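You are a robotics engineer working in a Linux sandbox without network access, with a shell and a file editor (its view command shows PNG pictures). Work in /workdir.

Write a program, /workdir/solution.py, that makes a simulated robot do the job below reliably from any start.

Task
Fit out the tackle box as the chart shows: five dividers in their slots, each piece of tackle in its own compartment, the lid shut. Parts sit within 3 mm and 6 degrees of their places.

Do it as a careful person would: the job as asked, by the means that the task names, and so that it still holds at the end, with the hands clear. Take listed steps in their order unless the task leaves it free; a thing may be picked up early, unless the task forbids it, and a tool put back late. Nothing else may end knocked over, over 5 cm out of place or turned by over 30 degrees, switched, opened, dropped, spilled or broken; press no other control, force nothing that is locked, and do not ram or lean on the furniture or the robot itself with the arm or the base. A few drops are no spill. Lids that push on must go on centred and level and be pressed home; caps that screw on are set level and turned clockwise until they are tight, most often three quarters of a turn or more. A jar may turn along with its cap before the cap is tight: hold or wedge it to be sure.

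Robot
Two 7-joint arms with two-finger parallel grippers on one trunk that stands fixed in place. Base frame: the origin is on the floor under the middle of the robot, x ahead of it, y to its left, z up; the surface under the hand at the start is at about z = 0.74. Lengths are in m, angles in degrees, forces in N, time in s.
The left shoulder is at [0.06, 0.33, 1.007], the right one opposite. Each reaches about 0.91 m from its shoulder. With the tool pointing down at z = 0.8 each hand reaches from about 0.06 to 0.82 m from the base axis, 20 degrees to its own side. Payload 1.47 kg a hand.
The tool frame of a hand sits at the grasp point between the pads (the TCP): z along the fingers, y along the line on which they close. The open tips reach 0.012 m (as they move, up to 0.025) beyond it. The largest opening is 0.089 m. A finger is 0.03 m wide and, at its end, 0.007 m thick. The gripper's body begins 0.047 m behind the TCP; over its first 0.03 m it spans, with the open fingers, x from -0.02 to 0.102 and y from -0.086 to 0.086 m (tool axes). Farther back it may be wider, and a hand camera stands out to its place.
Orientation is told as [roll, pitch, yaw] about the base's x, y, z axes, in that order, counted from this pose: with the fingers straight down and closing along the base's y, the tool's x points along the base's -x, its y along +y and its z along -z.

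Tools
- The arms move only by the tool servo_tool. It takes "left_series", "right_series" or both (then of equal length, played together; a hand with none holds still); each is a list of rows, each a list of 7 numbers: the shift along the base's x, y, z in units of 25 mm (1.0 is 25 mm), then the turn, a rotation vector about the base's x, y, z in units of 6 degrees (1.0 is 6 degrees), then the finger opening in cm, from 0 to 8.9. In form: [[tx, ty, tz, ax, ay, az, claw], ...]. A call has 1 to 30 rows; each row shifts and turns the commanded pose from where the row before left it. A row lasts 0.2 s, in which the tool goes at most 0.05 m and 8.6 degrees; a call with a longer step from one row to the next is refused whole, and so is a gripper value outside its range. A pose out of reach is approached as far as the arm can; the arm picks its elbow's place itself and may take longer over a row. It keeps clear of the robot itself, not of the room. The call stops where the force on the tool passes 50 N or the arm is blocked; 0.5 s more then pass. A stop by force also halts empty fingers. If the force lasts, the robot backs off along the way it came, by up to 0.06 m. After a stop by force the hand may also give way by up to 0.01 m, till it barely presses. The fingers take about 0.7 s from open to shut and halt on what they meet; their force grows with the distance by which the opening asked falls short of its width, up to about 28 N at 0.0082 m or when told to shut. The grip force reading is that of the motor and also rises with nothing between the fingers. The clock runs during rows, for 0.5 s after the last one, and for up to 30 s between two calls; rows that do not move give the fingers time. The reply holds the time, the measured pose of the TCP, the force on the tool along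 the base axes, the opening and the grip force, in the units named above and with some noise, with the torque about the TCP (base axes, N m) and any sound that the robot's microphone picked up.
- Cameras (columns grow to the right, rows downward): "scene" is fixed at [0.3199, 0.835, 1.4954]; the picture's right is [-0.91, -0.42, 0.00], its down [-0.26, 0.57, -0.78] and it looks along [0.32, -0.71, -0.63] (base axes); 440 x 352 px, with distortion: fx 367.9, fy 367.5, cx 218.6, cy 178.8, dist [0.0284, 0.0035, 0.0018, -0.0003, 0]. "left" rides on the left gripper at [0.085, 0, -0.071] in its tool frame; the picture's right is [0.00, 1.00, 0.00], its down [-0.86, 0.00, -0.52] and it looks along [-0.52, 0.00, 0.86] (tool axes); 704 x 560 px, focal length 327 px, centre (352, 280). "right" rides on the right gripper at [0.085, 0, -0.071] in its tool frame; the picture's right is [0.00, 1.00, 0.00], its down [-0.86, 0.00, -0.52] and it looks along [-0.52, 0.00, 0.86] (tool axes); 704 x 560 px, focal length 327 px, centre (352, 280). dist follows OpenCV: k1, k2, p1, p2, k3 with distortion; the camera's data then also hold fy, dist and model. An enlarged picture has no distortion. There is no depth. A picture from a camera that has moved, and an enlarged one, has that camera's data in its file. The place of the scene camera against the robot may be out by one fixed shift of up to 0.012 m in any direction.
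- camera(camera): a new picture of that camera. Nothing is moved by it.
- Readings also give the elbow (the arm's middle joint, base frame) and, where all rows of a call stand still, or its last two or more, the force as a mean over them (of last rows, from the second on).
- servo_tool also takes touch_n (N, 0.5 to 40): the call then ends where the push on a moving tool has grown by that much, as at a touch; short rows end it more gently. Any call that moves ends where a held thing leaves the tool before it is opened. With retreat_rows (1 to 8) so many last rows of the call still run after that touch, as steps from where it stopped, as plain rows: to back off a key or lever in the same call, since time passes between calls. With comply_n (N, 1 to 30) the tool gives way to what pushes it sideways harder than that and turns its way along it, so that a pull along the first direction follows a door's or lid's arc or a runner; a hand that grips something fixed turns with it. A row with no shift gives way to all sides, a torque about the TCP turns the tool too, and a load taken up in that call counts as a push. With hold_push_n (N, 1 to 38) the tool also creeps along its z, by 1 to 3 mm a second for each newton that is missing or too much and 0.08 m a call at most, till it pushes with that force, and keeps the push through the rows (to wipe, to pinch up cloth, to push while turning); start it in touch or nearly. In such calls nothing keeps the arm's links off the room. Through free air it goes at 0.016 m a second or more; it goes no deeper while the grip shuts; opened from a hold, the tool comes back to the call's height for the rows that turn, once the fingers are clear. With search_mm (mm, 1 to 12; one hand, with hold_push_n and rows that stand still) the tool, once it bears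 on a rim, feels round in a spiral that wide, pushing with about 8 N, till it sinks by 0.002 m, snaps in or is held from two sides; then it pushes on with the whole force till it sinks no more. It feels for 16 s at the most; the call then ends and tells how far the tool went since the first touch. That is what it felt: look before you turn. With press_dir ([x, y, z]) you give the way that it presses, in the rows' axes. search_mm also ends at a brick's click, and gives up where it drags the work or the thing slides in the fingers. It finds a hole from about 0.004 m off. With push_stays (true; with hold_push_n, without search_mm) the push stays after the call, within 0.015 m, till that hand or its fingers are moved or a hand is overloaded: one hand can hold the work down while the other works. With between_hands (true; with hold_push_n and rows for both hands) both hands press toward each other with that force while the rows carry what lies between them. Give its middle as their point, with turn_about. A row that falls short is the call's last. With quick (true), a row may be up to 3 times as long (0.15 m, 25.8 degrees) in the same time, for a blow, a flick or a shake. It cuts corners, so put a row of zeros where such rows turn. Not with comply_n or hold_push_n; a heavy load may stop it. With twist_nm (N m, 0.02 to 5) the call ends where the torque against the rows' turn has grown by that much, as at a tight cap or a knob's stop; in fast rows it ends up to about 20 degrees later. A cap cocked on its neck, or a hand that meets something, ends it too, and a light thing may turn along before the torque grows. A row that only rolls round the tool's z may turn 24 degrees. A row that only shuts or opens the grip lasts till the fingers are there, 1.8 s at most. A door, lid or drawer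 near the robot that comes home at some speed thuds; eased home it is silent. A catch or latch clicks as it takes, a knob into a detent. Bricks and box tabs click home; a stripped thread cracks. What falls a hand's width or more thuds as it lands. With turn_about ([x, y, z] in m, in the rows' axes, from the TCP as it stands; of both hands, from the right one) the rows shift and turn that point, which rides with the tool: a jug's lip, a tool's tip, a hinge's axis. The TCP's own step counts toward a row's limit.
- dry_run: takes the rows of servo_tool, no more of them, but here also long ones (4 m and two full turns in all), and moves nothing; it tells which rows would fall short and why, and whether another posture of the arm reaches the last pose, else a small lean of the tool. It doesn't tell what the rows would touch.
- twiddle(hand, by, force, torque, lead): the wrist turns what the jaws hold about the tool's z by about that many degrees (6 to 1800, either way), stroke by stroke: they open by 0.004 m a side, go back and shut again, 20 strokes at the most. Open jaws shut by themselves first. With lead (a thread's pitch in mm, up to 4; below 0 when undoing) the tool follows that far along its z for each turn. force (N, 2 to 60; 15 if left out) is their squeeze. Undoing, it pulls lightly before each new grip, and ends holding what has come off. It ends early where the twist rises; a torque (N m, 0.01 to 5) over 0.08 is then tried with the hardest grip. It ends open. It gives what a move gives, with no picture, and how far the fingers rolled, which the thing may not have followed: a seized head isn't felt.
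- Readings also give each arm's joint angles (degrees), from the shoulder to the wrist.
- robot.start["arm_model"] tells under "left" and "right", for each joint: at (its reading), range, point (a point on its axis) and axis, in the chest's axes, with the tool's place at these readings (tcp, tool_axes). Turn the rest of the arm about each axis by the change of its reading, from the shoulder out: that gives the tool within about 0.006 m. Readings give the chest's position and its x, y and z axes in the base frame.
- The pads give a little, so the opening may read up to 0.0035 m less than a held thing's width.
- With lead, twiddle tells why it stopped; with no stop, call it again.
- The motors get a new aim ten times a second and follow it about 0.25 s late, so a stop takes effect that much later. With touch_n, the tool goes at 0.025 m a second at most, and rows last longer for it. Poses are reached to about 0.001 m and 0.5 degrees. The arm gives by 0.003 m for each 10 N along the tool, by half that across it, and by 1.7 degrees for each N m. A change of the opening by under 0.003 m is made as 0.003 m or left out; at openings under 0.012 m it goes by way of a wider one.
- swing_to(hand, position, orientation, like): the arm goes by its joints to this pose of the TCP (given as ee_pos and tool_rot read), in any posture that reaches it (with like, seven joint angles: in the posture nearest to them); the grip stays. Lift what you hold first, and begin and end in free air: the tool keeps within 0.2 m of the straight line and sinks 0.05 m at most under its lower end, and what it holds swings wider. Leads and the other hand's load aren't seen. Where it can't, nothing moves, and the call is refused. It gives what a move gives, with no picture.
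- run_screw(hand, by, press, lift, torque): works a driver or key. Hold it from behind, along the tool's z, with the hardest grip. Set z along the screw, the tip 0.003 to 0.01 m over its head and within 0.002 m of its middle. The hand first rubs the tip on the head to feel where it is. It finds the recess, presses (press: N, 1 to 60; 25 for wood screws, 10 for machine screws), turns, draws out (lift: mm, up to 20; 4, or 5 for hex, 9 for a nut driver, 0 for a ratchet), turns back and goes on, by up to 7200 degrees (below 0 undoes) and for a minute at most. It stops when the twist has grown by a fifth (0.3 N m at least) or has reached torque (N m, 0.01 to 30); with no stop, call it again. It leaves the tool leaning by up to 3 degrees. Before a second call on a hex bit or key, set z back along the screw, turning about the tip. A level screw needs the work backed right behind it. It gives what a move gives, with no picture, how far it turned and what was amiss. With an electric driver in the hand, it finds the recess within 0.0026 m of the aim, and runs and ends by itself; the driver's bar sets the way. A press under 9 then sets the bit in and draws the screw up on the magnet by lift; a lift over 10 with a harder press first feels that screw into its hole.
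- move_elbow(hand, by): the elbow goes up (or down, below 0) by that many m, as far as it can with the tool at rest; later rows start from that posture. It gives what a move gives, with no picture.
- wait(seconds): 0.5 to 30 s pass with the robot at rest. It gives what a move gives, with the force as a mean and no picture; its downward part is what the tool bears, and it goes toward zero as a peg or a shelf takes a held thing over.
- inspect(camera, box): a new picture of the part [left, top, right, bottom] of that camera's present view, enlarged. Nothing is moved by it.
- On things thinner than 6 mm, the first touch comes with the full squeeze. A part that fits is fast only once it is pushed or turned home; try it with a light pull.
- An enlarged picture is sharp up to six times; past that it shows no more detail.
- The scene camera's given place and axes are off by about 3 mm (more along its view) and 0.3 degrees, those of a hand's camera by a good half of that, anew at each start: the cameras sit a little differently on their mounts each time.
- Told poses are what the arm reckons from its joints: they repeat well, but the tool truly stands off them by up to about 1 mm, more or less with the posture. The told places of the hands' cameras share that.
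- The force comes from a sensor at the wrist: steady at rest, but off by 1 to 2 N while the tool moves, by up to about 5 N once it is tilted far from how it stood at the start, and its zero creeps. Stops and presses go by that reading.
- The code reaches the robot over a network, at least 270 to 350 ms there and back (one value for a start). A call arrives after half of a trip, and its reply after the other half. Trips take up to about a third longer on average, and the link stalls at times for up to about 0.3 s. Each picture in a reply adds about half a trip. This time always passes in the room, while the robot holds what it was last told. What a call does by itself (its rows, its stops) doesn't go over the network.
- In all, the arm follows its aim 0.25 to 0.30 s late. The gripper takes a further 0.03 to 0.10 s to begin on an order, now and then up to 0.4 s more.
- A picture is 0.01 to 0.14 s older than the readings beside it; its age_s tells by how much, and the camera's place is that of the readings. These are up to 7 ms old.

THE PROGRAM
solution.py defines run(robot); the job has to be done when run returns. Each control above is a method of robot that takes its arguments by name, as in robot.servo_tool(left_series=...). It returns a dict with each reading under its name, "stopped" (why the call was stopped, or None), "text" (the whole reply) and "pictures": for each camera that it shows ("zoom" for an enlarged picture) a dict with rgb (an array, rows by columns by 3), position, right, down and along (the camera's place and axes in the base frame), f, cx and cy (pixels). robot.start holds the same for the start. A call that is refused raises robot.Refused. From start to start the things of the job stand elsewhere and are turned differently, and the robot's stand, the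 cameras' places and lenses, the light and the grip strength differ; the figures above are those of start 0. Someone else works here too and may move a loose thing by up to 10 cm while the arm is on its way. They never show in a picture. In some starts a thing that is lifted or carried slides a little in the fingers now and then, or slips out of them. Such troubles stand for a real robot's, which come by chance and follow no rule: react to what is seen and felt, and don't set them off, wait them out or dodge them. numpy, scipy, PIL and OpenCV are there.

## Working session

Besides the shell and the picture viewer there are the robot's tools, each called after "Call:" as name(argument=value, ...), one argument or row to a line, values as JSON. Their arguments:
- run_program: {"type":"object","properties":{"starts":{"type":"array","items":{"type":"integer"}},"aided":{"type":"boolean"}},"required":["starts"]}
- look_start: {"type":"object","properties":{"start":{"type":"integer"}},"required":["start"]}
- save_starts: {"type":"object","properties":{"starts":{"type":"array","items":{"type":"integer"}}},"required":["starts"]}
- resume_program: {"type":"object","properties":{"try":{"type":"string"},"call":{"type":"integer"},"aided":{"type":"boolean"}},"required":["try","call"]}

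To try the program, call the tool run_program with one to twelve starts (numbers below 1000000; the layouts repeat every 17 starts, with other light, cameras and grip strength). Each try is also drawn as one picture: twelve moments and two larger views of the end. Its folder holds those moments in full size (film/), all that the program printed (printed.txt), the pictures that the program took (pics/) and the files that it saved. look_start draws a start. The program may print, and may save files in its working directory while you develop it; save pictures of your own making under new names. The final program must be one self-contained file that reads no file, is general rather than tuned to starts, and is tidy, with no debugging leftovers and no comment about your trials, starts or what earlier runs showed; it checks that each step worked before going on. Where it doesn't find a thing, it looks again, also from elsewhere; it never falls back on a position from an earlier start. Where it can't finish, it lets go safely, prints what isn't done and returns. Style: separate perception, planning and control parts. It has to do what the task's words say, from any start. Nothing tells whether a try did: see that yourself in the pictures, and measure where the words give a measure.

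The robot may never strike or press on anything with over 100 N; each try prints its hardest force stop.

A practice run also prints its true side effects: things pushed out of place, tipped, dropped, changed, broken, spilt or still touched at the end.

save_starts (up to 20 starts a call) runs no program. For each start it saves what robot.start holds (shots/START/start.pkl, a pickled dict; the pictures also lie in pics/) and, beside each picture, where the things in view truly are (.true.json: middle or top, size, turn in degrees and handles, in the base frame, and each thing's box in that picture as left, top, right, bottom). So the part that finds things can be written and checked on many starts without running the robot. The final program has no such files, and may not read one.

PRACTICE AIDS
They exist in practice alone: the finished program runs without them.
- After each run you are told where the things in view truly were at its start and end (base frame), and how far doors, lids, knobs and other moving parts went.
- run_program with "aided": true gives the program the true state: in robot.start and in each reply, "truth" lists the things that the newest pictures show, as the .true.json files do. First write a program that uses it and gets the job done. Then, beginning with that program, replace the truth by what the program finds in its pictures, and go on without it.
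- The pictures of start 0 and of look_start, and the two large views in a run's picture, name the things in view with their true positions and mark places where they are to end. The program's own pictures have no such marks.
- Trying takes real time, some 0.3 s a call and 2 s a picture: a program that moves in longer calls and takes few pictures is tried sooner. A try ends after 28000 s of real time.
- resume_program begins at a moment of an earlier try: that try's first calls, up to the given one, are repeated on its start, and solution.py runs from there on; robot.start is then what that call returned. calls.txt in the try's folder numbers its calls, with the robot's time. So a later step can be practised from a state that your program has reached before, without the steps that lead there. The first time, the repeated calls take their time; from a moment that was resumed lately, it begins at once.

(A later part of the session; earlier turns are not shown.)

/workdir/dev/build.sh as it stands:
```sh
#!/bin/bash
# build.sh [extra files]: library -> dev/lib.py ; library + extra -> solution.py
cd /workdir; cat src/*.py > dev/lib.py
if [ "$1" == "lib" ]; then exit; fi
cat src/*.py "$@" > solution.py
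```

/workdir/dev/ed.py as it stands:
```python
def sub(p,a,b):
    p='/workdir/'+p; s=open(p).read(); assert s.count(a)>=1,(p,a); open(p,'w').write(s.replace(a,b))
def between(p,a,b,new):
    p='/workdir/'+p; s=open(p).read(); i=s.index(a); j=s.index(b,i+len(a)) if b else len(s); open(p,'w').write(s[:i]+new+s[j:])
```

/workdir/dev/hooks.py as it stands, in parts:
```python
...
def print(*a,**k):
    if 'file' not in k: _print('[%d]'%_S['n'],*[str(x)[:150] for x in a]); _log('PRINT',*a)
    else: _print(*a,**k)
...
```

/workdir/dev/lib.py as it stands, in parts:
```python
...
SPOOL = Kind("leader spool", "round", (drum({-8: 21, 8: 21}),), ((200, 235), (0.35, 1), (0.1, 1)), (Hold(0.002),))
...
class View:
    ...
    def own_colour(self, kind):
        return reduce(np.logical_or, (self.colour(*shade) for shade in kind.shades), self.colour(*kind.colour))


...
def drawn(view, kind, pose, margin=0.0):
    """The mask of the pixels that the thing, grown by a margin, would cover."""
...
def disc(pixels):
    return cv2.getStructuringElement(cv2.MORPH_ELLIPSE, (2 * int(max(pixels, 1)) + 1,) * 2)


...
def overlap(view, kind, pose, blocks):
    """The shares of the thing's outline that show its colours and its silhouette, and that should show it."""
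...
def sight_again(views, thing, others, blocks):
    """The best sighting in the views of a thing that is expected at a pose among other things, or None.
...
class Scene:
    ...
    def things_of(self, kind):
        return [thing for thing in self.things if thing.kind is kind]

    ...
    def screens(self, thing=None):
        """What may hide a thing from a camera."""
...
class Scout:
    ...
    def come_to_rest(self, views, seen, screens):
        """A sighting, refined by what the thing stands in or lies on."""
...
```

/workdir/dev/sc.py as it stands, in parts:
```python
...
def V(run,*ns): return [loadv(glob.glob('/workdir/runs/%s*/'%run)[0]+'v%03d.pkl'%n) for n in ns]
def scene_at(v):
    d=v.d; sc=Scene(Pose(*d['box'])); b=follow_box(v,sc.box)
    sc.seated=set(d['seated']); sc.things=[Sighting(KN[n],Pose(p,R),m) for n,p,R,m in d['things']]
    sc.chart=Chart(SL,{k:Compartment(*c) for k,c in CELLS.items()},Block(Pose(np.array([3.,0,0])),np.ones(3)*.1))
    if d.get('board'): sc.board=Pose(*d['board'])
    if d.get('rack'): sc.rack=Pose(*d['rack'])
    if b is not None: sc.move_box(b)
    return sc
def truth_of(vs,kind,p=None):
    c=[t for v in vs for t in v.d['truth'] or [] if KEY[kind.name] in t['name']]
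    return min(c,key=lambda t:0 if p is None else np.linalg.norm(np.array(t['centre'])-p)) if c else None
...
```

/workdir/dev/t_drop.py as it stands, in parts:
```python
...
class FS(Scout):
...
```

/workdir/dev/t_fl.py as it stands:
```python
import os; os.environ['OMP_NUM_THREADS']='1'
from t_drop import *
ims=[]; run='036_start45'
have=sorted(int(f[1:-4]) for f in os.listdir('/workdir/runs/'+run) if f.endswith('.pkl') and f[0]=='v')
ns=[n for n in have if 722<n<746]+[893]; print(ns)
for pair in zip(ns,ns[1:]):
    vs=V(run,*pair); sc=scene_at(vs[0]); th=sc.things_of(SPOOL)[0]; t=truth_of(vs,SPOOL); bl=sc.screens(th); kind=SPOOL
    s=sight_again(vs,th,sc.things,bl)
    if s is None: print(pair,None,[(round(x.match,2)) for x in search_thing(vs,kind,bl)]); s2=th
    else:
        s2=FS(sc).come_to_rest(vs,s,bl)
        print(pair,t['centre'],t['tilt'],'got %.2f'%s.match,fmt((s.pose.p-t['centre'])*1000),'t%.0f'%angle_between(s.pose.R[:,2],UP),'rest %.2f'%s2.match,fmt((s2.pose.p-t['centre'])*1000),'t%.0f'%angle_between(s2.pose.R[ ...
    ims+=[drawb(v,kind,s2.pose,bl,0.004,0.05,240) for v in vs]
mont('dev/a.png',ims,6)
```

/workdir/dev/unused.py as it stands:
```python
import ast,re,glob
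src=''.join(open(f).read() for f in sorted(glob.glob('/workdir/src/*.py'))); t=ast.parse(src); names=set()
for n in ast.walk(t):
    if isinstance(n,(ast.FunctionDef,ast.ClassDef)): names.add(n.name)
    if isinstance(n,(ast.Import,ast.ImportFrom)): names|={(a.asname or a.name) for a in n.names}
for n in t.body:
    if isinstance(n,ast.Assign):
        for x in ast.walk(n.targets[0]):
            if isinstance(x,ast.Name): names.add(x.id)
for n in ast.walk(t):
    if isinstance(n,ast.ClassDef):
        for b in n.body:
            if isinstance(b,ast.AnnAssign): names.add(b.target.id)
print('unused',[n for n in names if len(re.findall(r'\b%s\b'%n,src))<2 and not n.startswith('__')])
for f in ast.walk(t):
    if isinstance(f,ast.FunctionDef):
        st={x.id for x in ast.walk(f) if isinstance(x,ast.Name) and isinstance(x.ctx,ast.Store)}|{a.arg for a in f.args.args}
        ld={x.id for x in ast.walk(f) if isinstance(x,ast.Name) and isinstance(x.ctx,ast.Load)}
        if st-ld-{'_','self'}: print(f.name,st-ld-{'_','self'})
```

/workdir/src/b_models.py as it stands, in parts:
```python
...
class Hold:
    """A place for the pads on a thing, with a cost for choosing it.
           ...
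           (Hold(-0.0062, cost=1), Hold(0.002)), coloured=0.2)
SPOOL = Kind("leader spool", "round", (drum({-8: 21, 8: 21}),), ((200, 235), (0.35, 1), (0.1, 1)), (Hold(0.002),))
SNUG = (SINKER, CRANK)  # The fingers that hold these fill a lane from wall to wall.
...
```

```bash
cd /workdir && cat src/n_scout.py src/p_handle.py src/q_job.py
```

```text
class Scout:
    """Moves the cameras about and keeps the scene up to date with what they show."""

    def __init__(self, mover):
        self.mover, self.rig, self.scene = mover, mover.rig, mover.scene
        self.offset = Pose()

    def views_from(self, hand, poses):
        """A view from each of the poses that the hand gets to."""
        for pose in poses:
            try:
                self.mover.travel(hand, hand.reach.within(pose), WIDE_OPEN)
            except Setback:
                continue
            yield hand.look()

    def close_views(self, hand, where, apart_from=None):
        """Views from near by of the point that where() gives, each from another side than the one before."""
        scene, taken = self.scene, []
        while True:
            point, obstacles = where(), scene.obstacles(apart_from)
            options = [(view[0] + abs(wrap(yaw - hand.wound_yaw)) / 60 + 3 * (yaw in taken), yaw, view[1])
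                       for yaw in range(0, 360, 45) if not taken or abs(wrap(yaw - taken[-1])) > 80
                       for view in [close_view(hand.reach, point, yaw, obstacles)] if view]
            options.sort(key=lambda option: option[0])
            taken.append(options[self.mover.travel_to_any(hand, [option[2] for option in options], WIDE_OPEN)][1])
            yield self.check_box(hand)[0] if scene.is_over_box(point, 0.06) else hand.look()

    def hands_for(self, point):
        """The hands, the one that is better placed for a point first."""
        return sorted(self.rig.hands, key=lambda hand: np.linalg.norm(point - hand.reach.shoulder)
                      + 0.4 * min(np.linalg.norm(point - hand.pose.p), 0.4))

    # ---- Box and chart

    def balance_colours(self):
        for hand in self.rig.hands:
            self.mover.park(hand)
            hand.white = white_point(hand.picture())

    def find_box(self):
        for hand in self.rig.hands:
            self.mover.park(hand.other)
            places = ((0.45, 0.06), (0.35, 0.0), (0.55, 0.1), (0.45, 0.3))
            for view in self.views_from(hand, (tool_pose([x, y * hand.sign, 1.05]) for x, y in places)):
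                box = find_box(view)
                if box is not None:
                    self.scene.move_box(box)
                    return
        raise Setback("the box wasn't found")

    def calibrate(self, hand):
        """Learns how the hand's camera sits on its mount, from views of the box at several turns of the wrist."""
        self.mover.park(hand.other)
        for height in (0.17, 0.2, 0.15):
            over = self.scene.box.apply([-0.04, 0.04 * hand.sign, height])
            poses = [tool_pose(over, yaw * hand.sign, pitch) for yaw, pitch in ((0, 0), (60, 10), (130, 0))]
            views = list(self.views_from(hand, poses))
            boxes = [follow_box(view, self.scene.box) for view in views]
            if len(views) == len(poses) and all(box is not None and box.apart(boxes[0])[0] < 0.015 for box in boxes):
                error, box = calibrate_mount(views, boxes)
                if rims_agree(views, box):
                    hand.mount_error = error
                    self.scene.move_box(box)
                    return
            self.scene.move_box(next((box for box in boxes[::-1] if box is not None), self.scene.box))
        raise Setback(f"the {hand.side} camera couldn't be set against the box")

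    def chart_views(self, hand):
        """Views toward the back of the table; one that shows a drawing is followed by one aimed right at it."""
        x, y = self.scene.box.p[:2]
        poses = (tool_pose([max(x - back, 0.38), y + aside * hand.sign, 1.02], yaw * hand.sign, pitch)
                 for back, aside, yaw, pitch in ((0.1, 0.29, 5, -49), (0.15, 0.36, -8, -42), (0.05, 0.24, 18, -54),
                                                 (0.1, 0.29, 40, -45), (0.15, 0.1, -10, -45)))
        for view in self.views_from(hand, poses):
            yield view
            aims = [view.camera.p + view.rays(corners.mean(0)) for corners in drawing_corners(view)]
            yield from self.views_from(hand, (camera_pose(view.camera.p, aim, 16.0) for aim in aims[:1]))

    def read_chart(self):
        charts = (read_chart(view) for hand in self.rig.hands for view in self.chart_views(hand))
        self.scene.chart = next(filter(None, charts), None)
        if self.scene.chart is None:
            raise Setback("the chart couldn't be read")

    def check_box(self, hand):
        """Takes the box's pose from a view of this hand, as it stands; gives the view and that pose, if it shows."""
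        view = hand.look()
        box = follow_box(view, self.scene.box)
        if box is not None:
            self.scene.move_box(box)
        return view, box

    def watch(self, hand, point=None, zoom=1.0):
        """Views of the box, or of a point over it, from a hand and from its partner, in terms of the first one's arm.

        The arms reckon their places slightly differently; the box, which both cameras see, ties them together.
        """
        far_view, far_box = self.check_box(hand.other)
        view, box = self.check_box(hand)
        if box is None and far_box is None:
            raise Setback("the box is out of sight")
        if box is not None and far_box is not None and box.apart(far_box)[0] < 0.008:
            offset = box @ far_box.inverse()
            self.offset = offset if hand is self.rig.left else offset.inverse()
        offset = self.offset if hand is self.rig.left else self.offset.inverse()
        if box is None:
            self.scene.move_box(offset @ far_box)
        if point is not None:
            far_view = hand.other.look(point, zoom)
        far_view.camera = offset @ far_view.camera
        return [far_view, view]

    def views_of_box(self, place):
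        """Two close views of a place, given in the box's frame, taken while the box stood still."""
        scene = self.scene
        for hand in self.hands_for(scene.box.apply(place)):
            views, box = [], scene.box
            try:
                for view in islice(self.close_views(hand, lambda: scene.box.apply(place)), 4):
                    views, box = [*(views if scene.box.apart(box)[0] < 0.005 else []), view], scene.box
                    if len(views) == 2:
                        return views
            except Setback:
                continue
        raise Setback("the box couldn't be looked into")

    def check_slot(self, slot, views=None):
        """Notes whether a divider sits in a slot, from the views if they show it, else from close ones."""
        scene = self.scene
        scene.seated.discard(slot)
        if (views and is_seated(views, divider_seat(scene.box, *slot), scene.screens())
                or is_seated(self.views_of_box([lane_x(slot[0]), slot_y(slot[1]), 0.0]),
                             divider_seat(scene.box, *slot), scene.screens())):
            scene.seated.add(slot)
            scene.things = [thing for thing in scene.things if not scene.is_seated(thing)]

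    def review_box(self):
        """Goes over all that should be in the box, and looks closer at whatever isn't plainly there."""
        scene = self.scene
        views, box = self.views_of_box([0, 0, 0.02]), scene.box
        doubted = [thing for thing in scene.things if scene.is_over_box(thing.pose.p)
                   and not sight_in_place(views, thing, scene.screens(thing))]
        for slot in scene.chart.slots:
            self.check_slot(slot, views if scene.box.apart(box)[0] < 0.004 else None)
        for thing in doubted:
            if thing in scene.things:
                self.inspect(thing)

    def look_at_lid(self):
        for hand in self.rig.hands:
            self.mover.post(hand, (60, 72, 50, 85, 90, 75))
        views = [self.check_box(hand)[0] for hand in self.rig.hands]
        angle = lid_angle(views, self.scene.box)
        if angle is None:
            raise Setback("the lid's tab isn't in sight")
        self.scene.lid = angle

    # ---- Loose things

    def survey(self, hand, kinds, wide=False):
        """Looks over the hand's side of the table for things of these kinds, and for the boards."""
        scene, turn_out = self.scene, 25 * hand.sign
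        places = [(0.36, 0.14, 0), (0.36, 0.40, 0), (0.6, 0.40, 0), (0.58, 0.2, 0), (0.62, 0.28, -15)]
        if wide:
            places = [(0.3, 0.02, 0), (0.5, 0.0, 0), (0.6, 0.12, -20), (0.45, 0.28, 0), (0.66, 0.42, -15),
                      (0.45, 0.55, 0), (0.28, 0.3, 10)]
            turn_out = 60 * hand.sign
        views = list(self.views_from(hand, (tool_pose([x, y * hand.sign, 1.0], turn_out * (1 - abs(pitch) / 20), pitch)
                                            for x, y, pitch in places)))
        if not views:
            raise Setback(f"the {hand.side} hand couldn't look over the table")
        scene.board = find_board(views, BOARD, scene.board, scene.screens())
        scene.move_rack(find_board(views, RACK, scene.rack, scene.screens()))
        scene.bare[hand.side] = bare_table(views)
        for kind in kinds:
            self.note_things(views, kind)

    def note_things(self, views, kind):
        """Brings the loose things of a kind up to date with the views."""
        scene = self.scene
        found = [replace(thing, views=()) for thing in search_thing(views, kind, scene.screens())]
        if kind is DIVIDER and scene.rack:
            racked = [sight_racked(views, scene.rack, place, scene.screens()) for place in rack_places(scene.rack)]
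            found = [replace(thing, views=thing.views[-1:]) for thing in racked] + found
        found = [thing for thing in found if thing.match > 0.55 and not scene.is_seated(thing)
                 and not any(is_part_of(thing, other) for other in scene.things)]
        known = [thing for thing in scene.things_of(kind) if not is_gone(views, thing, scene.screens())]
        count = DIVIDER_COUNT - len(scene.seated) if kind is DIVIDER else 1
        scene.things = [thing for thing in scene.things if thing.kind is not kind] + distinct(found + known)[:count]

    def find(self, kind):
        """A close sighting of the next thing of a kind, looked for over ever more of the table and in the box."""
        scene = self.scene
        hands = self.rig.hands if kind is DIVIDER else self.rig.hands[::-1]
        if scene.stale:
            self.survey(hands[0], [kind] if kind is DIVIDER else [one for one in TACKLE if not scene.is_packed(one)])
            scene.stale = False
        searches = [partial(self.survey, hand, [kind], wide) for wide in (False, True) for hand in hands]
        searches.insert(1, lambda: self.note_things(self.views_of_box([0, 0, 0.02]), kind))
        while searches or scene.things_of(kind):
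            thing = min(scene.things_of(kind), key=lambda one: (one.match > 0, one.pose.apart(scene.box)[0]),
                        default=None)
            if thing is None:
                searches.pop(0)()
            elif thing.views or self.inspect(thing):
                return thing
        raise Lost(f"the {kind.name} wasn't found")

    def inspect(self, thing):
        """Sights a thing closely from two sides, and tells whether it did; else forgets the thing."""
        for hand in self.hands_for(thing.pose.p):
            try:
                if self.sight_closely(hand, thing):
                    return True
                break
            except Setback:
                continue
        self.scene.things.remove(thing)
        return False

    def sight_closely(self, hand, thing):
        scene, views, box = self.scene, [], self.scene.box
        for view in islice(self.close_views(hand, lambda: thing.pose.p, thing), 4):
            views, box = [*(views[-1:] if scene.box.apart(box)[0] < 0.005 else []), view], scene.box
            seen = sight_again(views, thing, scene.things, scene.screens(thing))
            if seen is None and len(views) > 1:
                views = views[-1:]
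                seen = sight_again(views, thing, scene.things, scene.screens(thing))
            if seen is None:
                continue
            shift = seen.pose.apart(thing.pose)[0]
            scene.stale |= thing.match > 0 and shift > 0.025
            if len(views) > 1 and shift < 0.04:
                thing.adopt(self.come_to_rest(views, seen, scene.screens(thing)))
                return True
            thing.pose = seen.pose
        return False

    def follow_boards(self, views):
        scene = self.scene
        scene.board = follow_board(views, BOARD, scene.board, scene.screens())
        scene.move_rack(follow_board(views, RACK, scene.rack, scene.screens()))

    def come_to_rest(self, views, seen, screens):
        """A sighting, refined by what the thing stands in or lies on."""
        scene = self.scene
        self.follow_boards(views)
        for place in rack_places(scene.rack) if seen.kind is DIVIDER and scene.rack else ():
            if place.apart(seen.pose)[0] < 0.018:
                racked = sight_racked(views, scene.rack, place, scene.screens())
                if racked.match > seen.match - 0.12:
                    return racked
        if seen.kind is SPOOL:  # Its outline is much the same at any tilt.
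            lying = max((fit_lying(views, SPOOL, rest, screens) for rest in scene.spool_rests(seen.pose.p)),
                        key=lambda one: one.match - np.arccos(min(abs(one.pose.R[:, 2] @ seen.pose.R[:, 2]), 1)) / 5)
            if lying.match > seen.match - 0.06:
                return lying
        return settle(views, seen, scene.levels(seen), screens)

    def confirm(self, hand, thing):
        """Refines a sighting by a view from where the hand stands; tells whether the thing is still just there."""
        scene, expected = self.scene, thing.pose
        view = self.check_box(hand)[0] if scene.is_over_box(expected.p) else hand.look()
        if scene.is_racked(thing):
            self.follow_boards([view])
            shows = sight_racked([view], scene.rack, thing.pose, scene.screens()).match > 0.45
        else:
            shows = sight_in_place([view], thing, scene.screens(thing))
            if shows:
                unmoved = shows.pose.apart(expected)[0] < 0.0035
                views = [earlier for earlier in thing.views[-2:] if unmoved and earlier.side == hand.side]
                thing.adopt(fit_lying([*views, view], thing.kind, thing.pose, scene.screens(thing)))
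        if not shows:
            thing.views = ()
        return bool(shows) and thing.pose.apart(expected)[0] < 0.012

    def in_hand(self, hand):
        """Measures the box, and how the load sits between the fingers; tells whether the load showed clearly."""
        load, tool = hand.load, hand.pose
        views = self.watch(hand, (tool @ load.pose).p, 3.0 if load.kind is DIVIDER else 2.0)
        seen = sight_held(views, load.kind, tool @ load.pose, tool.R, self.scene.screens())
        held = tool.inverse() @ seen.pose
        hand.load = Load(load.kind, held, hand.gap) if load.kind is DIVIDER else load.slid(held, hand.gap)
< truncated lines 286-360 >
... box.R[:, 0]))
            self.mover.post(hand.other, bearings)
            self.scout.check_box(hand.other)

    def line_up(self, hand, rests_in, release):
        """Holds the load over its place in the box until measuring both no longer changes the release."""
        release = self.best_release(hand, rests_in(self.scene.box), release)
        for _ in range(4):
            hover = hover_pose(release.tool, hand.load, 0.014)
            self.mover.travel(hand, hover)
            measured = self.scout.in_hand(hand)
            hand.check_load()
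            release = self.best_release(hand, rests_in(self.scene.box), release)
            shift, angle = hover_pose(release.tool, hand.load, 0.014).apart(hover)
            if shift < 0.005 and angle < 4 and (measured or hand.load.kind is not DIVIDER):
                return release
        raise Setback(f"the {hand.load.kind.name} couldn't be lined up with its place")

    def put_in_box(self, hand, rests_in, release):
        """Lowers the load into its place in the box and lets go; where it catches, tries a little to either side."""
        for aside in (0, 0, 0.001, -0.001):
            release, load = self.line_up(hand, rests_in, release), hand.load
            way = (tilted_entry(release.tool, load, self.scene.box) if load.kind is DIVIDER
                   else straight_entry(release, load))
            hand.move(*(pose.shifted(aside * self.scene.box.R[:, 0]) for pose in way), step=0.005, touch_n=6)
            hand.check_load()
            short = hand.pose.p[2] - release.tool.p[2]
            if short < 0.003 or (load.kind is not DIVIDER and release.drop + short < GENTLE_DROP):
                self.let_go(hand, load.opening, release.drop + short)
                return
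            hand.move(hand.pose.at_height(hover_pose(release.tool, load, 0.014).p[2]), step=0.01)
        raise Setback(f"the {hand.load.kind.name} didn't go in")

    def put_on_table(self, hand, rests):
        release = self.best_release(hand, rests)
        self.mover.travel(hand, release.tool.raised(0.025))
        hand.move(release.tool.raised(-0.001 * (release.drop == 0)), step=0.005, touch_n=4)
        hand.check_load()
        self.let_go(hand, hand.load.width + 0.012, release.drop)

    def put_down_here(self, hand):
        """Lowers the load straight down until it touches, and lets go."""
        tool = hand.pose
        hand.move(tool.raised(TABLE_Z - hand.load.points(tool)[:, 2].min()), step=0.005, touch_n=4)
        self.let_go(hand, hand.load.opening, 0.0)

    def let_go(self, hand, opening, drop):
        """Opens the fingers and lifts them clear; the load is expected to come to rest that much lower."""
        kind = hand.load.kind
        self.scene.things.append(Sighting(kind, (hand.pose @ hand.load.pose).raised(-drop)))
        hand.load = None
        if kind in SNUG and drop > 0.008:  # Once it has dropped, the fingers have room to come away from the walls.
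            hand.grip(max(opening, 0.0248))
            hand.grip(0.0212)
        else:
            hand.grip(opening)
        hand.move(hand.pose.raised(0.01), hand.pose.raised(0.055), step=0.012)

    def drag(self, hand, thing, goals):
        """Presses the shut fingers on a thing and draws it to one of the goals; tells whether there was a way."""
        for goal, way in islice(plan_drags(hand.reach, thing, goals, self.scene.obstacles(thing)), 30):
            if any(is_alike(way[0], tool) for tool in self.failed):
                continue
            self.failed.append(way[0])
            self.mover.make_room(hand, way[0])
            if hand.can_reach(hand.reach.within(way[0].raised(0.1)), way[0], way[-1]):
                break
        else:
            return False
        self.mover.travel(hand, way[0].raised(0.06), 0.05)
        thing.views = ()
        if not sight_in_place([hand.look()], thing, self.scene.screens(thing)):
            raise Setback(f"the {thing.kind.name} has moved")
        hand.grip(0.0)
        touched = hand.move(way[0].raised(0.03), touch_n=12) or hand.move(way[0].raised(-0.006), step=0.005, touch_n=4)
        height = hand.pose.p[2] - way[0].p[2]
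        if touched and height < 0.007:
            hand.move(*(pose.raised(height) for pose in way[1:]), step=0.003, hold_push_n=4)
            thing.pose = goal
        thing.match = 0.0
        hand.move(hand.pose.raised(0.01), hand.pose.raised(0.055), step=0.012)
        return True

    def draw_box_near(self):
        """Draws the box toward the robot if it stands too far off."""
        box = self.scene.box
        hand = min(self.rig.hands, key=lambda hand: np.linalg.norm(box.p - hand.reach.shoulder))
        way = plan_box_draw(hand.reach, box)
        if not way:
            return
        self.mover.travel(hand, way[0].raised(0.08), WIDE_OPEN)
        seen = self.scout.check_box(hand)[1]
        if seen is not None and seen.apart(box)[0] < 0.008:
            hand.grip(0.0)
            if not (hand.move(way[0].raised(0.02), touch_n=12) or hand.move(way[0], step=0.005, touch_n=4)):
                hand.move(way[1], step=0.005, touch_n=15)
                self.scene.move_box(box.shifted(hand.pose.p - way[0].p + 0.016 * box.R[:, 0]))
            hand.move(hand.pose.shifted(0.004 * box.R[:, 0]), hand.pose.raised(0.08), step=0.012)
            hand.grip(WIDE_OPEN)
            self.scout.check_box(hand)
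        raise Setback("the box stood too far off")

    def shut_lid(self):
        """Takes the lid's tab between the open fingers, leads it over and eases it down."""
        scene = self.scene
        options = [(cost, hand, way) for hand in self.rig.hands
                   for cost, way in plan_lid_ways(hand.reach, scene.box, scene.lid)]
        for _, hand, way in sorted(options, key=lambda option: option[0])[:24]:
            entry = way[0][0] @ Pose(np.array([0, 0, -0.05]))
            if not any(is_alike(entry, tool) for tool in self.failed) and hand.can_reach(
                    hand.reach.within(entry.raised(0.03)), *(pose for pose, _ in way[::4]), way[-1][0]):
                break
        else:
            self.failed.clear()
            raise Setback("the lid is out of reach")
        self.failed.append(entry)
        self.mover.travel(hand, entry, way[0][1])
        before = scene.box
        self.scout.watch(hand)
        if scene.box.apart(before)[0] > 0.008:
            raise Setback("the box has moved")
        poses, gaps = [scene.box @ before.inverse() @ pose for pose, _ in way], [gap for _, gap in way]
        stopped = hand.move(poses[0], step=0.006, touch_n=4) or hand.play(poses[1:], gaps[1:], touch_n=10)
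        if stopped:
            hand.grip(hand.gap + 0.01)
        hand.move(hand.pose @ Pose(np.array([0, 0, -0.05])), step=0.01)


# ======================================================================================================================
# The job
# ======================================================================================================================

FACE_ON, ASLANT = (90, 75, 60), (60, 72, 50, 85)


class Job:
    """The steps of the task in their order, each tried again after a setback."""

    def __init__(self, robot):
        self.rig = Rig(robot)
        self.scene = Scene()
        self.mover = Mover(self.rig, self.scene)
        self.scout = Scout(self.mover)
        self.handler = Handler(self.scout)
        self.tried = Counter()

    def attempt(self, step, *arguments):
        """What a step gives, or None after a setback."""
        try:
            return step(*arguments)
        except (Setback, ValueError, cv2.error) as setback:
            print(f"Setback: {setback}.")
            self.tried["search"] += isinstance(setback, Lost)
            return None

    def persist(self, step, *arguments, tries=14):
        """Repeats a step until it tells that its aim is met."""
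        self.handler.failed.clear()
        self.tried.clear()
        for _ in range(tries):
            if self.attempt(step, *arguments):
                return True
            self.free_hands()
            if self.tried["search"]:
                break
        return False

    def free_hands(self):
        """Sets down whatever the hands still hold, and notes where a lost thing should be looked for."""
        for hand in self.rig.hands:
            if hand.load is not None and hand.holds(hand.load.width):
                rests = table_rests(self.scene, hand.load.kind, hand.pose @ hand.load.pose)
                self.attempt(self.handler.put_on_table, hand, rests)
            if hand.load is not None and hand.holds(hand.load.width):
                self.attempt(self.handler.put_down_here, hand)
            if hand.load is not None:
                self.scene.things.append(Sighting(hand.load.kind, (hand.pose @ hand.load.pose).at_height(BOARD_Z)))
                hand.load = None

    def get_ready(self):
        self.scout.balance_colours()
        self.scout.find_box()
        self.scout.calibrate(self.rig.left)
        self.scout.read_chart()
        self.scout.survey(self.rig.left, [DIVIDER])
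        self.scout.calibrate(self.rig.right)
        self.scout.survey(self.rig.right, TACKLE)
        return True

    def place(self, thing, rests_in):
        """Brings a thing to one of its rests in the box and gives the hand that did it; None if there's no way."""
        bearings = FACE_ON if thing.kind is DIVIDER else ASLANT
        self.handler.draw_box_near()
        plan = self.handler.choose(thing, rests_in(self.scene.box), bearings)
        if plan is None:
            return None
        hand, grasp, release = plan
        self.handler.pick(hand, thing, grasp)
        self.tried["entry"] += 1
        self.handler.bring_to_box(hand, release, bearings)
        self.handler.put_in_box(hand, rests_in, release)
        return hand

    def set_out(self, thing):
        """Moves a thing to where it lies better for the hands; tells whether there was a way."""
        plans = (self.handler.choose(thing, table_rests(self.scene, thing.kind, thing.pose, thing, righting))
                 for righting in (True, False))
        plan = next(filter(None, plans), None)
        if plan is None:
            return False
        hand, grasp, release = plan
        self.tried["set out"] += 1
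        self.handler.pick(hand, thing, grasp)
        self.handler.put_on_table(hand, [release.rest])
        return True

    def draw_free(self, thing):
        """Draws a thing that can't be gripped where it lies a little way into the open."""
        for hand in self.scout.hands_for(thing.pose.p):
            if self.handler.drag(hand, thing, list(open_places(hand.reach, thing, self.scene))):
                return
        self.handler.failed.clear()
        thing.views = ()
        raise Setback(f"no way to take the {thing.kind.name} was found")

    def tidy(self, thing, cell):
        """Improves how a thing lies in its compartment; tells whether anything was done."""
        kind, box = thing.kind, self.scene.box
        self.tried["tidying"] += 1
        if self.tried["tidying"] > 2 or kind is SINKER:
            return False
        if not faces_right(thing, box, cell) and self.place(thing, lambda now: compartment_rests(now, cell, kind)):
            return True
        neat = neat_pose(thing, box, cell)
        shift, angle = neat.apart(thing.pose)
        return (shift > 0.005 or angle > 6) and any(self.handler.drag(hand, thing, [(0.0, neat)])
                                                    for hand in self.scout.hands_for(neat.p))

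    def fit_divider(self, slot):
        """Takes a divider one step toward a slot; tells whether one sits there."""
        scene = self.scene
        if self.tried.pop("entry", 0):
            self.scout.check_slot(slot)
        if slot in scene.seated:
            return True
        thing = self.scout.find(DIVIDER)
        if scene.is_over_box(thing.pose.p):
            self.scout.check_slot(slot, thing.views)
            if slot in scene.seated:
                return True
        hand = self.place(thing, lambda box: slot_rests(box, *slot))
        if hand:
            hand.grip(WIDE_OPEN)
            self.scout.check_slot(slot, self.scout.watch(hand, divider_seat(scene.box, *slot).p, 3.0))
            del self.tried["entry"]
        elif not self.set_out(thing):
            self.draw_free(thing)
        return slot in scene.seated

    def pack(self, kind, if_easy):
        """Takes a piece of tackle one step toward its compartment; if_easy leaves it where that needs a detour."""
        scene, cell = self.scene, self.scene.chart.compartments[kind]
        thing = self.scout.find(kind)
        if scene.is_packed(kind):
            return not self.tidy(thing, cell)
        if self.place(thing, lambda box: compartment_rests(box, cell, kind)):
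            return False
        if if_easy and not scene.is_over_box(thing.pose.p):
            return True
        if not (self.tried["set out"] < 4 and self.set_out(thing)
                or self.place(thing, lambda box: compartment_rests(box, cell, kind, rough=True))):
            self.draw_free(thing)
        return False

    def review(self):
        self.scout.review_box()
        return True

    def shut(self):
        self.scout.look_at_lid()
        if self.scene.lid > 2:
            self.handler.draw_box_near()
            self.handler.shut_lid()
            self.scout.look_at_lid()
        return self.scene.lid <= 2

    def do(self):
        scene = self.scene
        if not self.persist(self.get_ready, tries=3):
            return
        for _ in range(2):
            for slot in sorted(scene.chart.slots, key=lambda slot: -slot[1]):
                self.persist(self.fit_divider, slot)
            for if_easy, kind in product((True, False), TACKLE):
                if not scene.is_packed(kind):
                    self.persist(self.pack, kind, if_easy)
            self.persist(self.review, tries=2)
            if not self.missing():
                self.persist(self.shut, tries=5)
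                return

    def missing(self):
        """What isn't in its place in the box."""
        scene = self.scene
        if scene.chart is None:
            return ["the dividers", "the tackle"]
        return ([f"the divider in lane {lane + 1}, slot {slot}" for lane, slot in scene.chart.slots
                 if (lane, slot) not in scene.seated]
                + [f"the {kind.name}" for kind in TACKLE if not scene.is_packed(kind)])

    def finish(self):
        self.free_hands()
        for hand in self.rig.hands:
            self.attempt(self.mover.park, hand)
        undone = self.missing() + (["the lid"] if self.scene.lid > 2 else [])
        print(f"Not done: {'; '.join(undone)}." if undone else "The tackle box is fitted out and shut.")


def run(robot):
    job = Job(robot)
    try:
        job.do()
    finally:
        job.finish()
```

```bash
cd /workdir/dev && cat > t_sp.py <<'EOF'
import os; os.environ['OMP_NUM_THREADS']='1'
from t_drop import *
run='036_start45'
for n in (728,732,735,739,742,745,893):
    v=V(run,n)[0]; t=truth_of([v],SPOOL); sc=scene_at(v); th=sc.things_of(SPOOL)[0]
    if n==728:
        vs=V(run,728,732); pose=FS(sc).come_to_rest(vs,sight_again(vs,th,sc.things,sc.screens(th)),sc.screens(th)).pose
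    m=drawn(v,SPOOL,pose); m=cv2.erode(m.astype(np.uint8),disc(1))>0
    own=v.own_colour(SPOOL)
    rest=m&~own
    print(n,m.sum(),'own %.2f'%(own[m].mean()),'rest hue',np.percentile(v.hue[rest],[5,25,50,75,95]).round(),'sat',np.percentile(v.sat[rest],[5,25,50,75,95]).round(2),'val',np.percentile(v.val[rest],[5,50,95]).round(2), overlap(v,SPOOL,pose,sc.screens(th)).round(2))
EOF
python3 t_sp.py
```

```text
728 4340 own 0.53 rest hue [199. 206. 209. 231. 259.] sat [0.06 0.12 0.14 0.19 0.32] val [0.16 0.48 0.58] [0.51 0.99 1.04]
732 2674 own 0.19 rest hue [ 35. 207. 208. 218. 339.] sat [0.08 0.12 0.14 0.16 0.29] val [0.42 0.8  0.91] [0.17 0.97 1.04]
735 3184 own 0.19 rest hue [199. 206. 213. 234. 242.] sat [0.08 0.13 0.16 0.27 0.32] val [0.3  0.53 0.65] [0.18 0.99 1.06]
739 3214 own 0.16 rest hue [ 34. 206. 213. 244. 297.] sat [0.07 0.12 0.14 0.2  0.3 ] val [0.19 0.45 0.61] [0.16 0.97 1.05]
742 3190 own 0.14 rest hue [ 30. 204. 211. 249. 341.] sat [0.05 0.1  0.13 0.18 0.29] val [0.2  0.38 0.6 ] [0.14 0.95 1.05]
745 3212 own 0.19 rest hue [155. 205. 212. 235. 249.] sat [0.06 0.12 0.15 0.26 0.33] val [0.24 0.39 0.6 ] [0.18 0.97 1.04]
893 2434 own 0.18 rest hue [ 36. 207. 208. 214. 289.] sat [0.07 0.13 0.14 0.16 0.3 ] val [0.4  0.73 0.91] [0.17 0.96 1.03]
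```

View /workdir/dev/a.png

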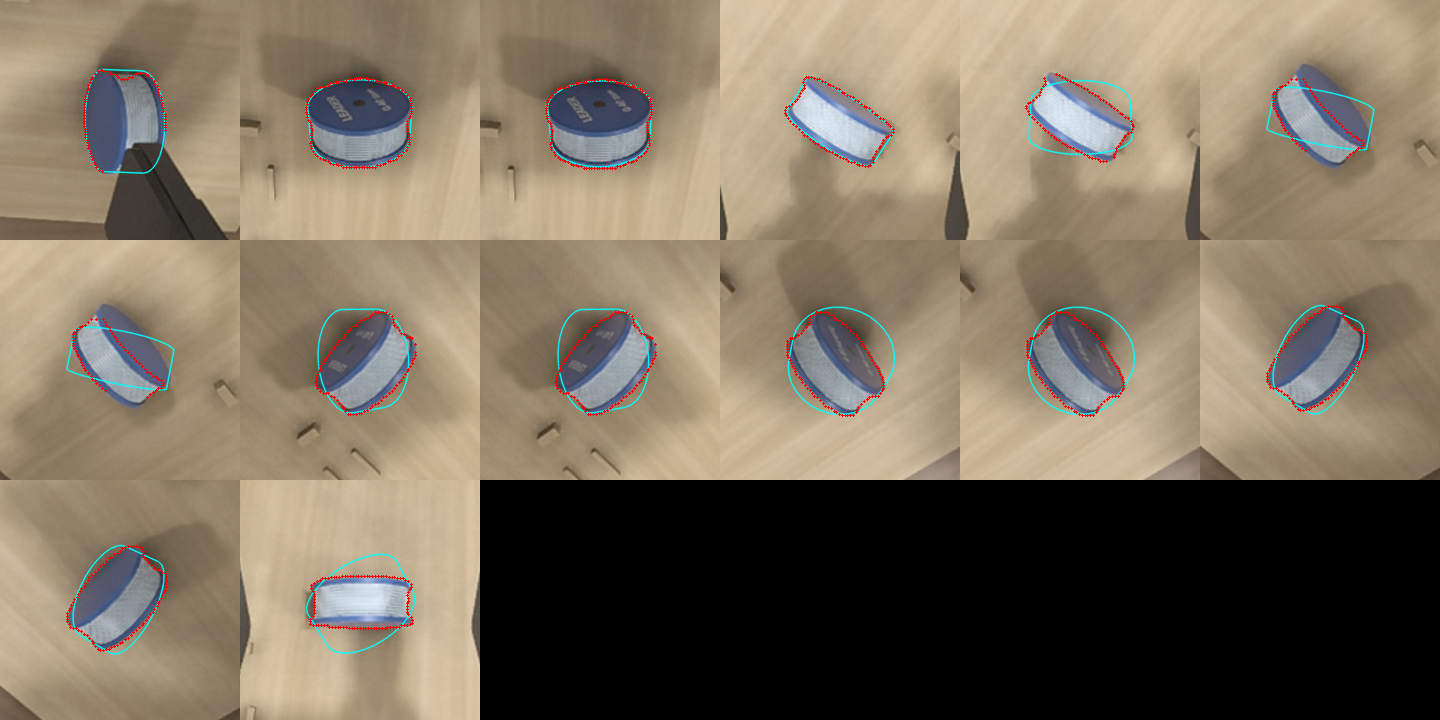

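```bash
cd /workdir && python3 - <<'EOF'
import sys; sys.path.insert(0,'/workdir/dev')
from ed import *
sub('src/b_models.py','''((200, 235), (0.35, 1), (0.1, 1)), (Hold(0.002),))''','''((200, 235), (0.35, 1), (0.1, 1)), (Hold(0.002),),
             coloured=0.15)''')
EOF
dev/build.sh lib && cd dev && python3 t_fl.py && cat t_drop.py | head -80; ls ../runs
```

```text
[725, 728, 732, 735, 739, 742, 745, 893]
(725, 728) [0.609, -0.296, 0.773] 90 got 0.90 -0.4,0.2,0.4 t92 rest 0.91 -0.4,0.3,0.2 t92 [array([0.36, 0.64, 0.69]), array([0.5 , 0.99, 1.02])]
(728, 732) [0.609, -0.296, 0.773] 90 got 0.90 -0.4,-0.2,1.0 t90 rest 0.91 -0.3,-0.1,0.0 t90 [array([0.51, 0.99, 1.04]), array([0.17, 0.97, 1.04])]
(732, 735) [0.609, -0.296, 0.773] 90 got 0.91 -0.5,-0.3,-0.5 t88 rest 0.92 -0.7,-0.0,0.3 t88 [array([0.16, 0.95, 1.  ]), array([0.18, 0.99, 1.02])]
(735, 739) [0.609, -0.296, 0.773] 90 got 0.90 -0.9,0.3,1.6 t90 rest 0.90 -0.4,0.4,0.0 t90 [array([0.18, 0.98, 1.06]), array([0.17, 0.98, 1.04])]
(739, 742) [0.609, -0.296, 0.773] 90 got 0.93 -0.1,0.8,-0.1 t88 rest 0.93 -0.1,0.6,0.3 t88 [array([0.16, 0.97, 1.01]), array([0.13, 0.96, 1.01])]
(742, 745) [0.609, -0.296, 0.773] 90 got 0.91 -0.0,0.6,0.9 t90 rest 0.92 -0.2,0.6,0.0 t90 [array([0.14, 0.98, 1.03]), array([0.18, 0.98, 1.03])]
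(745, 893) [0.609, -0.296, 0.773] 90 got 0.91 -0.9,-0.3,-1.6 t88 rest 0.91 -0.5,0.1,0.2 t88 [array([0.17, 0.97, 1.02]), array([0.16, 0.94, 1.  ])]
import os; os.environ['OMP_NUM_THREADS']='1'; os.environ['OPENBLAS_NUM_THREADS']='1'
from sc import *
import re, multiprocessing as mp
cv2.setNumThreads(1)
class FS(Scout):
    def __init__(s,sc): s.scene=sc
def cases(runs,names):
    for run in runs:
        seen=[]
        for l in open(glob.glob('/workdir/runs/%s*/log.txt'%run)[0]):
            m=re.search(r'inspect True (.*?) m\d.*\[([\d, ]+)\]',l)
            if m and m[1] in names:
                ns=eval('[%s]'%m[2]); v=V(run,ns[-1])[0]; sc=scene_at(v); c=sc.things_of(KN[m[1]])
                if not c or not v.d['truth']: continue
                th=min(c,key=lambda t:np.linalg.norm((t.pose.p-(Pose(*v.d['tool'])@Pose(np.array([0,0,.1]))).p)[:2])); t=truth_of([v],KN[m[1]],th.pose.p)
                if t and sum(np.linalg.norm(np.array(t['centre'])-x)<.003 for x in seen)<2:
                    seen.append(np.array(t['centre'])); yield run,m[1],ns
def load(a):
    run,name,ns=a; kind=KN[name]; vs=V(run,*ns); sc=scene_at(vs[-1]); v=vs[-1]
    th=min(sc.things_of(kind),key=lambda t:np.linalg.norm((t.pose.p-(Pose(*v.d['tool'])@Pose(np.array([0,0,.1]))).p)[:2]))
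    return kind,vs,sc,th,truth_of(vs,kind,th.pose.p)
def one(a):
    kind,vs,sc,th,t=load(a); t0=time.time()
    s=sight_again(vs,th,sc.things,sc.screens(th))
    if s is None: return '%s %s %s NONE'%a
    s=FS(sc).come_to_rest(vs,s,sc.screens(th)); z=s.pose.apply(kind.points)[:,2]
    d=(s.pose.p-t['centre'])*1000; dz=(np.array([z.min(),z.max()])-t['foot_top_z'])*1000
    y=0 if kind.form=='round' else wrap(s.pose.yaw-t['yaw']-(90 if kind is DIVIDER else 180),180 if kind is DIVIDER else 360)
    if kind is DIVIDER and t['tilt']>30: y=0
    bad=np.abs(d).max()>3.5 or np.abs(dz).max()>3.5 or abs(y)>6
    return '%s%s %s %s m%.2f d %s z %s yaw %.0f tilt %.0f/%s at %s ft %s %.1fs'%('BAD ' if bad else '',*a,s.match,','.join('%.0f'%x for x in d),','.join('%.0f'%x for x in dz),y,angle_between(s.pose.R[:,2],UP),t['tilt'],t['centre'],t['foot_top_z'],time.time()-t0)
if __name__=='__main__':
    jobs=list(cases(sys.argv[2:],sys.argv[1].split(',')))
    with mp.Pool(2) as p:
        for r in p.map(one,jobs): print(r.replace('_start','_'))
002_start1
003_start5
004_start5
005_start2
006_start10
007_start0
007_start1
007_start4
007_start6
008_start2
009_start2
010_start2
011_start2
012_start2
012_start5
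013_start2
014_start2
015_start2
016_start2
016_start5
017_start2
018_start2
019_start4
019_start5
020_start4
021_start4
022_start4
023_start4
024_start4
025_start12
025_start13
025_start15
025_start4
026_start13
027_start13
028_start2
029_start13
029_start17
029_start18
029_start19
030_start17
031_start20
031_start21
031_start22
031_start23
031_start24
031_start34
032_start20
032_start25
032_start26
032_start34
033_start27
033_start28
033_start29
033_start31
033_start32
033_start33
034_start11
034_start28
035_start11
035_start15
036_start35
036_start37
036_start45
036_start49
```

```bash
cd /workdir/dev && (time python3 t_drop.py "leader spool" 031_start20 031_start21 031_start22 031_start23 031_start24 032_start25 032_start26 033_start27 033_start29 033_start31 036_start35 036_start37 036_start49) 2>&1 | cut -c1-130; head -30 t_seat.py t_rack.py t_lid.py t_alias.py | cut -c1-220
```

```text
031_21 leader spool [370, 373] m0.91 d -0,0,0 z 0,0 yaw 0 tilt 0/0 at [0.663, -0.143, 0.748] ft [0.74, 0.756] 1.1s
031_21 leader spool [391, 395] m0.85 d 0,0,-0 z -0,-0 yaw 0 tilt 0/0 at [0.477, -0.026, 0.752] ft [0.744, 0.76] 1.2s
031_22 leader spool [383, 386] m0.87 d -1,0,0 z 0,0 yaw 0 tilt 0/0 at [0.353, -0.074, 0.748] ft [0.74, 0.756] 1.1s
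031_22 leader spool [404, 407] m0.87 d 1,-1,-0 z -0,-0 yaw 0 tilt 0/0 at [0.435, -0.051, 0.752] ft [0.744, 0.76] 1.1s
031_23 leader spool [286, 290] m0.87 d -0,0,0 z 0,0 yaw 0 tilt 0/0 at [0.58, -0.484, 0.748] ft [0.74, 0.756] 1.2s
031_23 leader spool [310, 314] m0.84 d 1,2,-0 z -0,-0 yaw 0 tilt 0/0 at [0.544, -0.092, 0.752] ft [0.744, 0.76] 1.2s
031_24 leader spool [380, 384] m0.89 d 0,1,0 z 3,-2 yaw 0 tilt 19/18 at [0.644, -0.415, 0.754] ft [0.737, 0.771] 1.2s
031_24 leader spool [404, 407] m0.82 d -2,2,-0 z -0,-0 yaw 0 tilt 0/0 at [0.483, -0.162, 0.752] ft [0.744, 0.76] 1.1s
032_25 leader spool [421, 424] m0.87 d 0,1,0 z 0,0 yaw 0 tilt 0/0 at [0.764, -0.367, 0.748] ft [0.74, 0.756] 1.2s
032_25 leader spool [442, 445] m0.85 d -2,-1,-0 z -0,-0 yaw 0 tilt 0/0 at [0.564, -0.09, 0.752] ft [0.744, 0.76] 1.2s
032_26 leader spool [439, 442] m0.87 d -0,0,0 z 0,0 yaw 0 tilt 0/0 at [0.465, -0.267, 0.748] ft [0.74, 0.756] 1.2s
032_26 leader spool [460, 463] m0.85 d -1,-1,-0 z -0,-0 yaw 0 tilt 0/0 at [0.576, -0.15, 0.752] ft [0.744, 0.76] 1.3s
033_27 leader spool [504, 508] m0.88 d 2,1,0 z 0,0 yaw 0 tilt 0/0 at [0.598, -0.178, 0.748] ft [0.74, 0.756] 1.2s
033_27 leader spool [520, 524] m0.87 d 1,1,0 z 0,0 yaw 0 tilt 0/0 at [0.594, -0.163, 0.748] ft [0.74, 0.756] 1.2s
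033_27 leader spool [567, 570] m0.87 d 3,-0,-0 z -0,-0 yaw 0 tilt 0/0 at [0.422, -0.083, 0.752] ft [0.744, 0.76] 1.1s
033_29 leader spool [501, 505] m0.90 d -0,0,0 z 0,0 yaw 0 tilt 0/0 at [0.624, -0.426, 0.748] ft [0.74, 0.756] 1.1s
033_29 leader spool [524, 528] m0.86 d 1,1,-0 z -0,-0 yaw 0 tilt 0/0 at [0.508, -0.06, 0.752] ft [0.744, 0.76] 1.2s
033_31 leader spool [414, 417] m0.89 d -0,1,0 z 0,0 yaw 0 tilt 0/0 at [0.691, -0.153, 0.748] ft [0.74, 0.756] 1.1s
033_31 leader spool [435, 438] m0.84 d -1,2,-0 z -0,-0 yaw 0 tilt 0/0 at [0.502, -0.063, 0.752] ft [0.744, 0.76] 1.2s
BAD 036_35 leader spool [370, 373] m0.90 d 1,1,-0 z 5,-6 yaw 0 tilt 32/34 at [0.68, -0.417, 0.758] ft [0.735, 0.782] 1.2s
036_35 leader spool [391, 394] m0.86 d -2,-0,-0 z -0,-0 yaw 0 tilt 0/0 at [0.535, -0.099, 0.752] ft [0.744, 0.76] 1.1s
036_37 leader spool [431, 434] m0.90 d 1,-1,-0 z 2,-2 yaw 0 tilt 28/28 at [0.633, -0.306, 0.757] ft [0.738, 0.776] 1.2s
036_37 leader spool [455, 458] m0.87 d -1,0,-0 z -0,-0 yaw 0 tilt 0/0 at [0.496, -0.037, 0.752] ft [0.744, 0.76] 1.2s
036_49 leader spool [386, 389] m0.92 d 1,-0,0 z 0,0 yaw 0 tilt 0/0 at [0.53, -0.335, 0.76] ft [0.752, 0.768] 1.2s
036_49 leader spool [410, 414] m0.88 d 1,1,-0 z -0,-0 yaw 0 tilt 0/0 at [0.551, -0.094, 0.752] ft [0.744, 0.76] 1.3s

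real	0m29.607s
user	0m46.609s
sys	0m0.347s
==> t_seat.py <==
from t_drop import *
# is_seated per single view, against the truth, over all views of some runs
def f(a):
    run,n=a; v=V(run,n)[0]
    if not v.d['truth'] or not v.d['box']: return []
    sc=scene_at(v); b=[t for t in v.d['truth'] if t['name']=='tackle box']; out=[]
    if not b or np.linalg.norm(np.array(b[0]['centre'][:2])-sc.box.p[:2])>.004 or v.d['load']: return []
    lid=[t.get('now') for t in v.d['truth'] if 'lid' in t['name']]
    if lid and lid[0]<110: return []
    for sl in SL:
        seat=divider_seat(sc.box,*sl)
        if not v.faces(seat.p,0.) or v.depth(seat.p)>.25: continue
        t=truth_of([v],DIVIDER,seat.p); there=bool(t and np.linalg.norm(np.array(t['centre'])-seat.p)<.004)
        sc2=scene_at(v) ; sc2.seated.discard(sl)
        edge=seat.apply(grid(np.linspace(-0.018, 0.018, 9), [0.0], [DIVIDER.half[2]]))
        if (~v.hidden(v.project(edge),v.depth(edge)-.004,sc2.screens())).sum()>4: out.append((run,n,sl,there or sl in sc.seated,is_seated([v],seat,sc2.screens())))
    return out
jobs=[(r,int(os.path.basename(x)[1:-4])) for r in sys.argv[1:] for x in sorted(glob.glob('runs/%s/v???.pkl'%r))[10:110:2]]
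with mp.Pool(2) as p: R=sum(p.map(f,jobs),[])
from collections import Counter
print(Counter(r[3:] for r in R)); print([(r[0][-2:],r[1],r[2],r[3]) for r in R if r[3]!=r[4]][:40])

==> t_rack.py <==
from sc import *
import re,sys
# all confirm views of racked dividers in the runs: match by sight_racked at occupied and empty places
for run in sys.argv[1:]:
    log=open(glob.glob('/workdir/runs/%s*/log.txt'%run)[0]).read().split('\n')
    for i,l in enumerate(log):
        if ' confirm ' in l and any('choose divider' in x for x in log[max(0,i-4):i]):
            n=int(re.match(r'\[(\d+)',l).group(1))
            try: v=V(run,n)[0]
            except Exception as e: continue
            sc=scene_at(v)
            rack=follow_board([v],RACK,sc.rack,sc.screens())
            tool=Pose(*v.d['tool']); place=min(rack_places(rack),key=lambda p:np.linalg.norm((p.p-tool.p)[:2]))
            out=[]
            for p in rack_places(rack):
                t=truth_of([v],DIVIDER,p.p); there=t and np.linalg.norm(np.array(t['centre'])-p.p)<.012
                out.append('%s%.2f%s'%('*' if p.apart(place)[0]<.01 else '',sight_racked([v],rack,p,sc.screens()).match,'D%d'%t['tilt'] if there else ''))
            print(run,n,l.split('confirm')[1][:6],' '.join(out))

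==> t_lid.py <==
import sys; sys.path.insert(0,'dev')
from sc import *
from t_plan import scene_of
import pickle
for s in range(17):
    st=pickle.load(open('shots/%d/start.pkl'%s,'rb')); sc=scene_of(s)
    for dx in (0,0.05,.1):
        box=sc.box.shifted([dx,0,0]); o=[(c,side,w,r) for side in('left','right') for r in [Reach.of(st,side)] for c,w in plan_lid_ways(r,box,125.)]
        if not o: print('  none',end=''); continue
        c,side,w,r=min(o,key=lambda o:o[0]); l=lean_and_yaw((box.inverse()@w[0][0]).R)[0]
        print('%2d'%s if dx==0 else '',fmt(box.p[:2]*1000),round(box.yaw),side[0],'%.1f'%c,'%.0f,%.0f'%tuple(l[:2]),'sp',round(1000*min(r.spare(p) for p,_ in w)),'n',len(o),end=' |')
    print()

==> t_alias.py <==
import sys; sys.path.insert(0,'dev')
from sc import *
import time, collections, lib
rng=np.random.default_rng(int(sys.argv[1])); N=int(sys.argv[2]); C=collections.Counter(); T=0
fs=[f for r in ('029_start13','029_start17','029_start18','029_start19','031_start21','031_start22','031_start23','031_start24') for f in sorted(glob.glob('runs/%s/v*.pkl'%r))]
while sum(C.values())<N:
    f=fs[rng.integers(len(fs))]; v=loadv(f)
    if v.focal>400 or not v.d['box']: continue
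    oa=lib.outline_agrees; lib.outline_agrees=lambda *a:True; b=fit_box(v,Pose(*v.d["box"])); lib.outline_agrees=oa
    if b is None: continue
    t=time.time(); same=follow_box(v,b); T+=time.time()-t
    if same is None or same.apart(b)[0]>.002: print('LOST unmoved',f)
    for mode in ('lane','along','any'):
        d={'lane':b.R@[rng.choice([-1,1])*.054+rng.uniform(-.012,.012),rng.uniform(-.012,.012),0],'along':b.R@[rng.uniform(-.003,.003),rng.choice([-1,1])*rng.uniform(.01,.1),0],'any':spin(rng.uniform(0,360))[:,0]*rng.uni
        last=b.shifted(d).turned(UP*(rng.uniform(-10,10) if mode=='any' else 0))
        r=follow_box(v,last); k='none' if r is None else 'ok' if r.apart(b)[0]<.003 else 'WRONG'
        C[mode,k]+=1
        if k=='WRONG' and len(sys.argv)>3: print(f,mode,fmt(b.local(r.p)*1000))
print(sorted(C.items()),'%.2f s per unmoved'%(T/N*3))
```

```bash
cd /workdir && export PYTHONPATH=/workdir/dev && (time python3 dev/t_seat.py 031_start20 031_start21 031_start22 031_start23 031_start24 032_start25 032_start26 033_start27 033_start29 036_start35 036_start37 036_start49) 2>&1 | cut -c1-900; python3 dev/t_rack.py 031_start21 031_start23 032_start25 033_start29 036_start35 036_start37 036_start49 | cut -c1-110; awk 'length>120' src/*.py; python3 dev/unused.py
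```

```text
Traceback (most recent call last):
  File "/workdir/dev/t_seat.py", line 1, in <module>
    from t_drop import *
  File "/workdir/dev/t_drop.py", line 2, in <module>
    from sc import *
  File "/workdir/dev/sc.py", line 2, in <module>
    from t_div import *
  File "/workdir/dev/t_div.py", line 2, in <module>
    from t_fit import *
  File "/workdir/dev/t_fit.py", line 2, in <module>
    from data import *
  File "/workdir/dev/data.py", line 2, in <module>
    from lib import *
  File "/workdir/dev/lib.py", line 12, in <module>
    import cv2
ModuleNotFoundError: No module named 'cv2'

real	0m0.124s
user	0m0.097s
sys	0m0.019s
unused ['run']Traceback (most recent call last):
  File "/workdir/dev/t_rack.py", line 1, in <module>
    from sc import *
  File "/workdir/dev/sc.py", line 2, in <module>
    from t_div import *
  File "/workdir/dev/t_div.py", line 2, in <module>
    from t_fit import *
  File "/workdir/dev/t_fit.py", line 2, in <module>
    from data import *
  File "/workdir/dev/data.py", line 2, in <module>
    from lib import *
  File "/workdir/dev/lib.py", line 12, in <module>
    import cv2
ModuleNotFoundError: No module named 'cv2'
```

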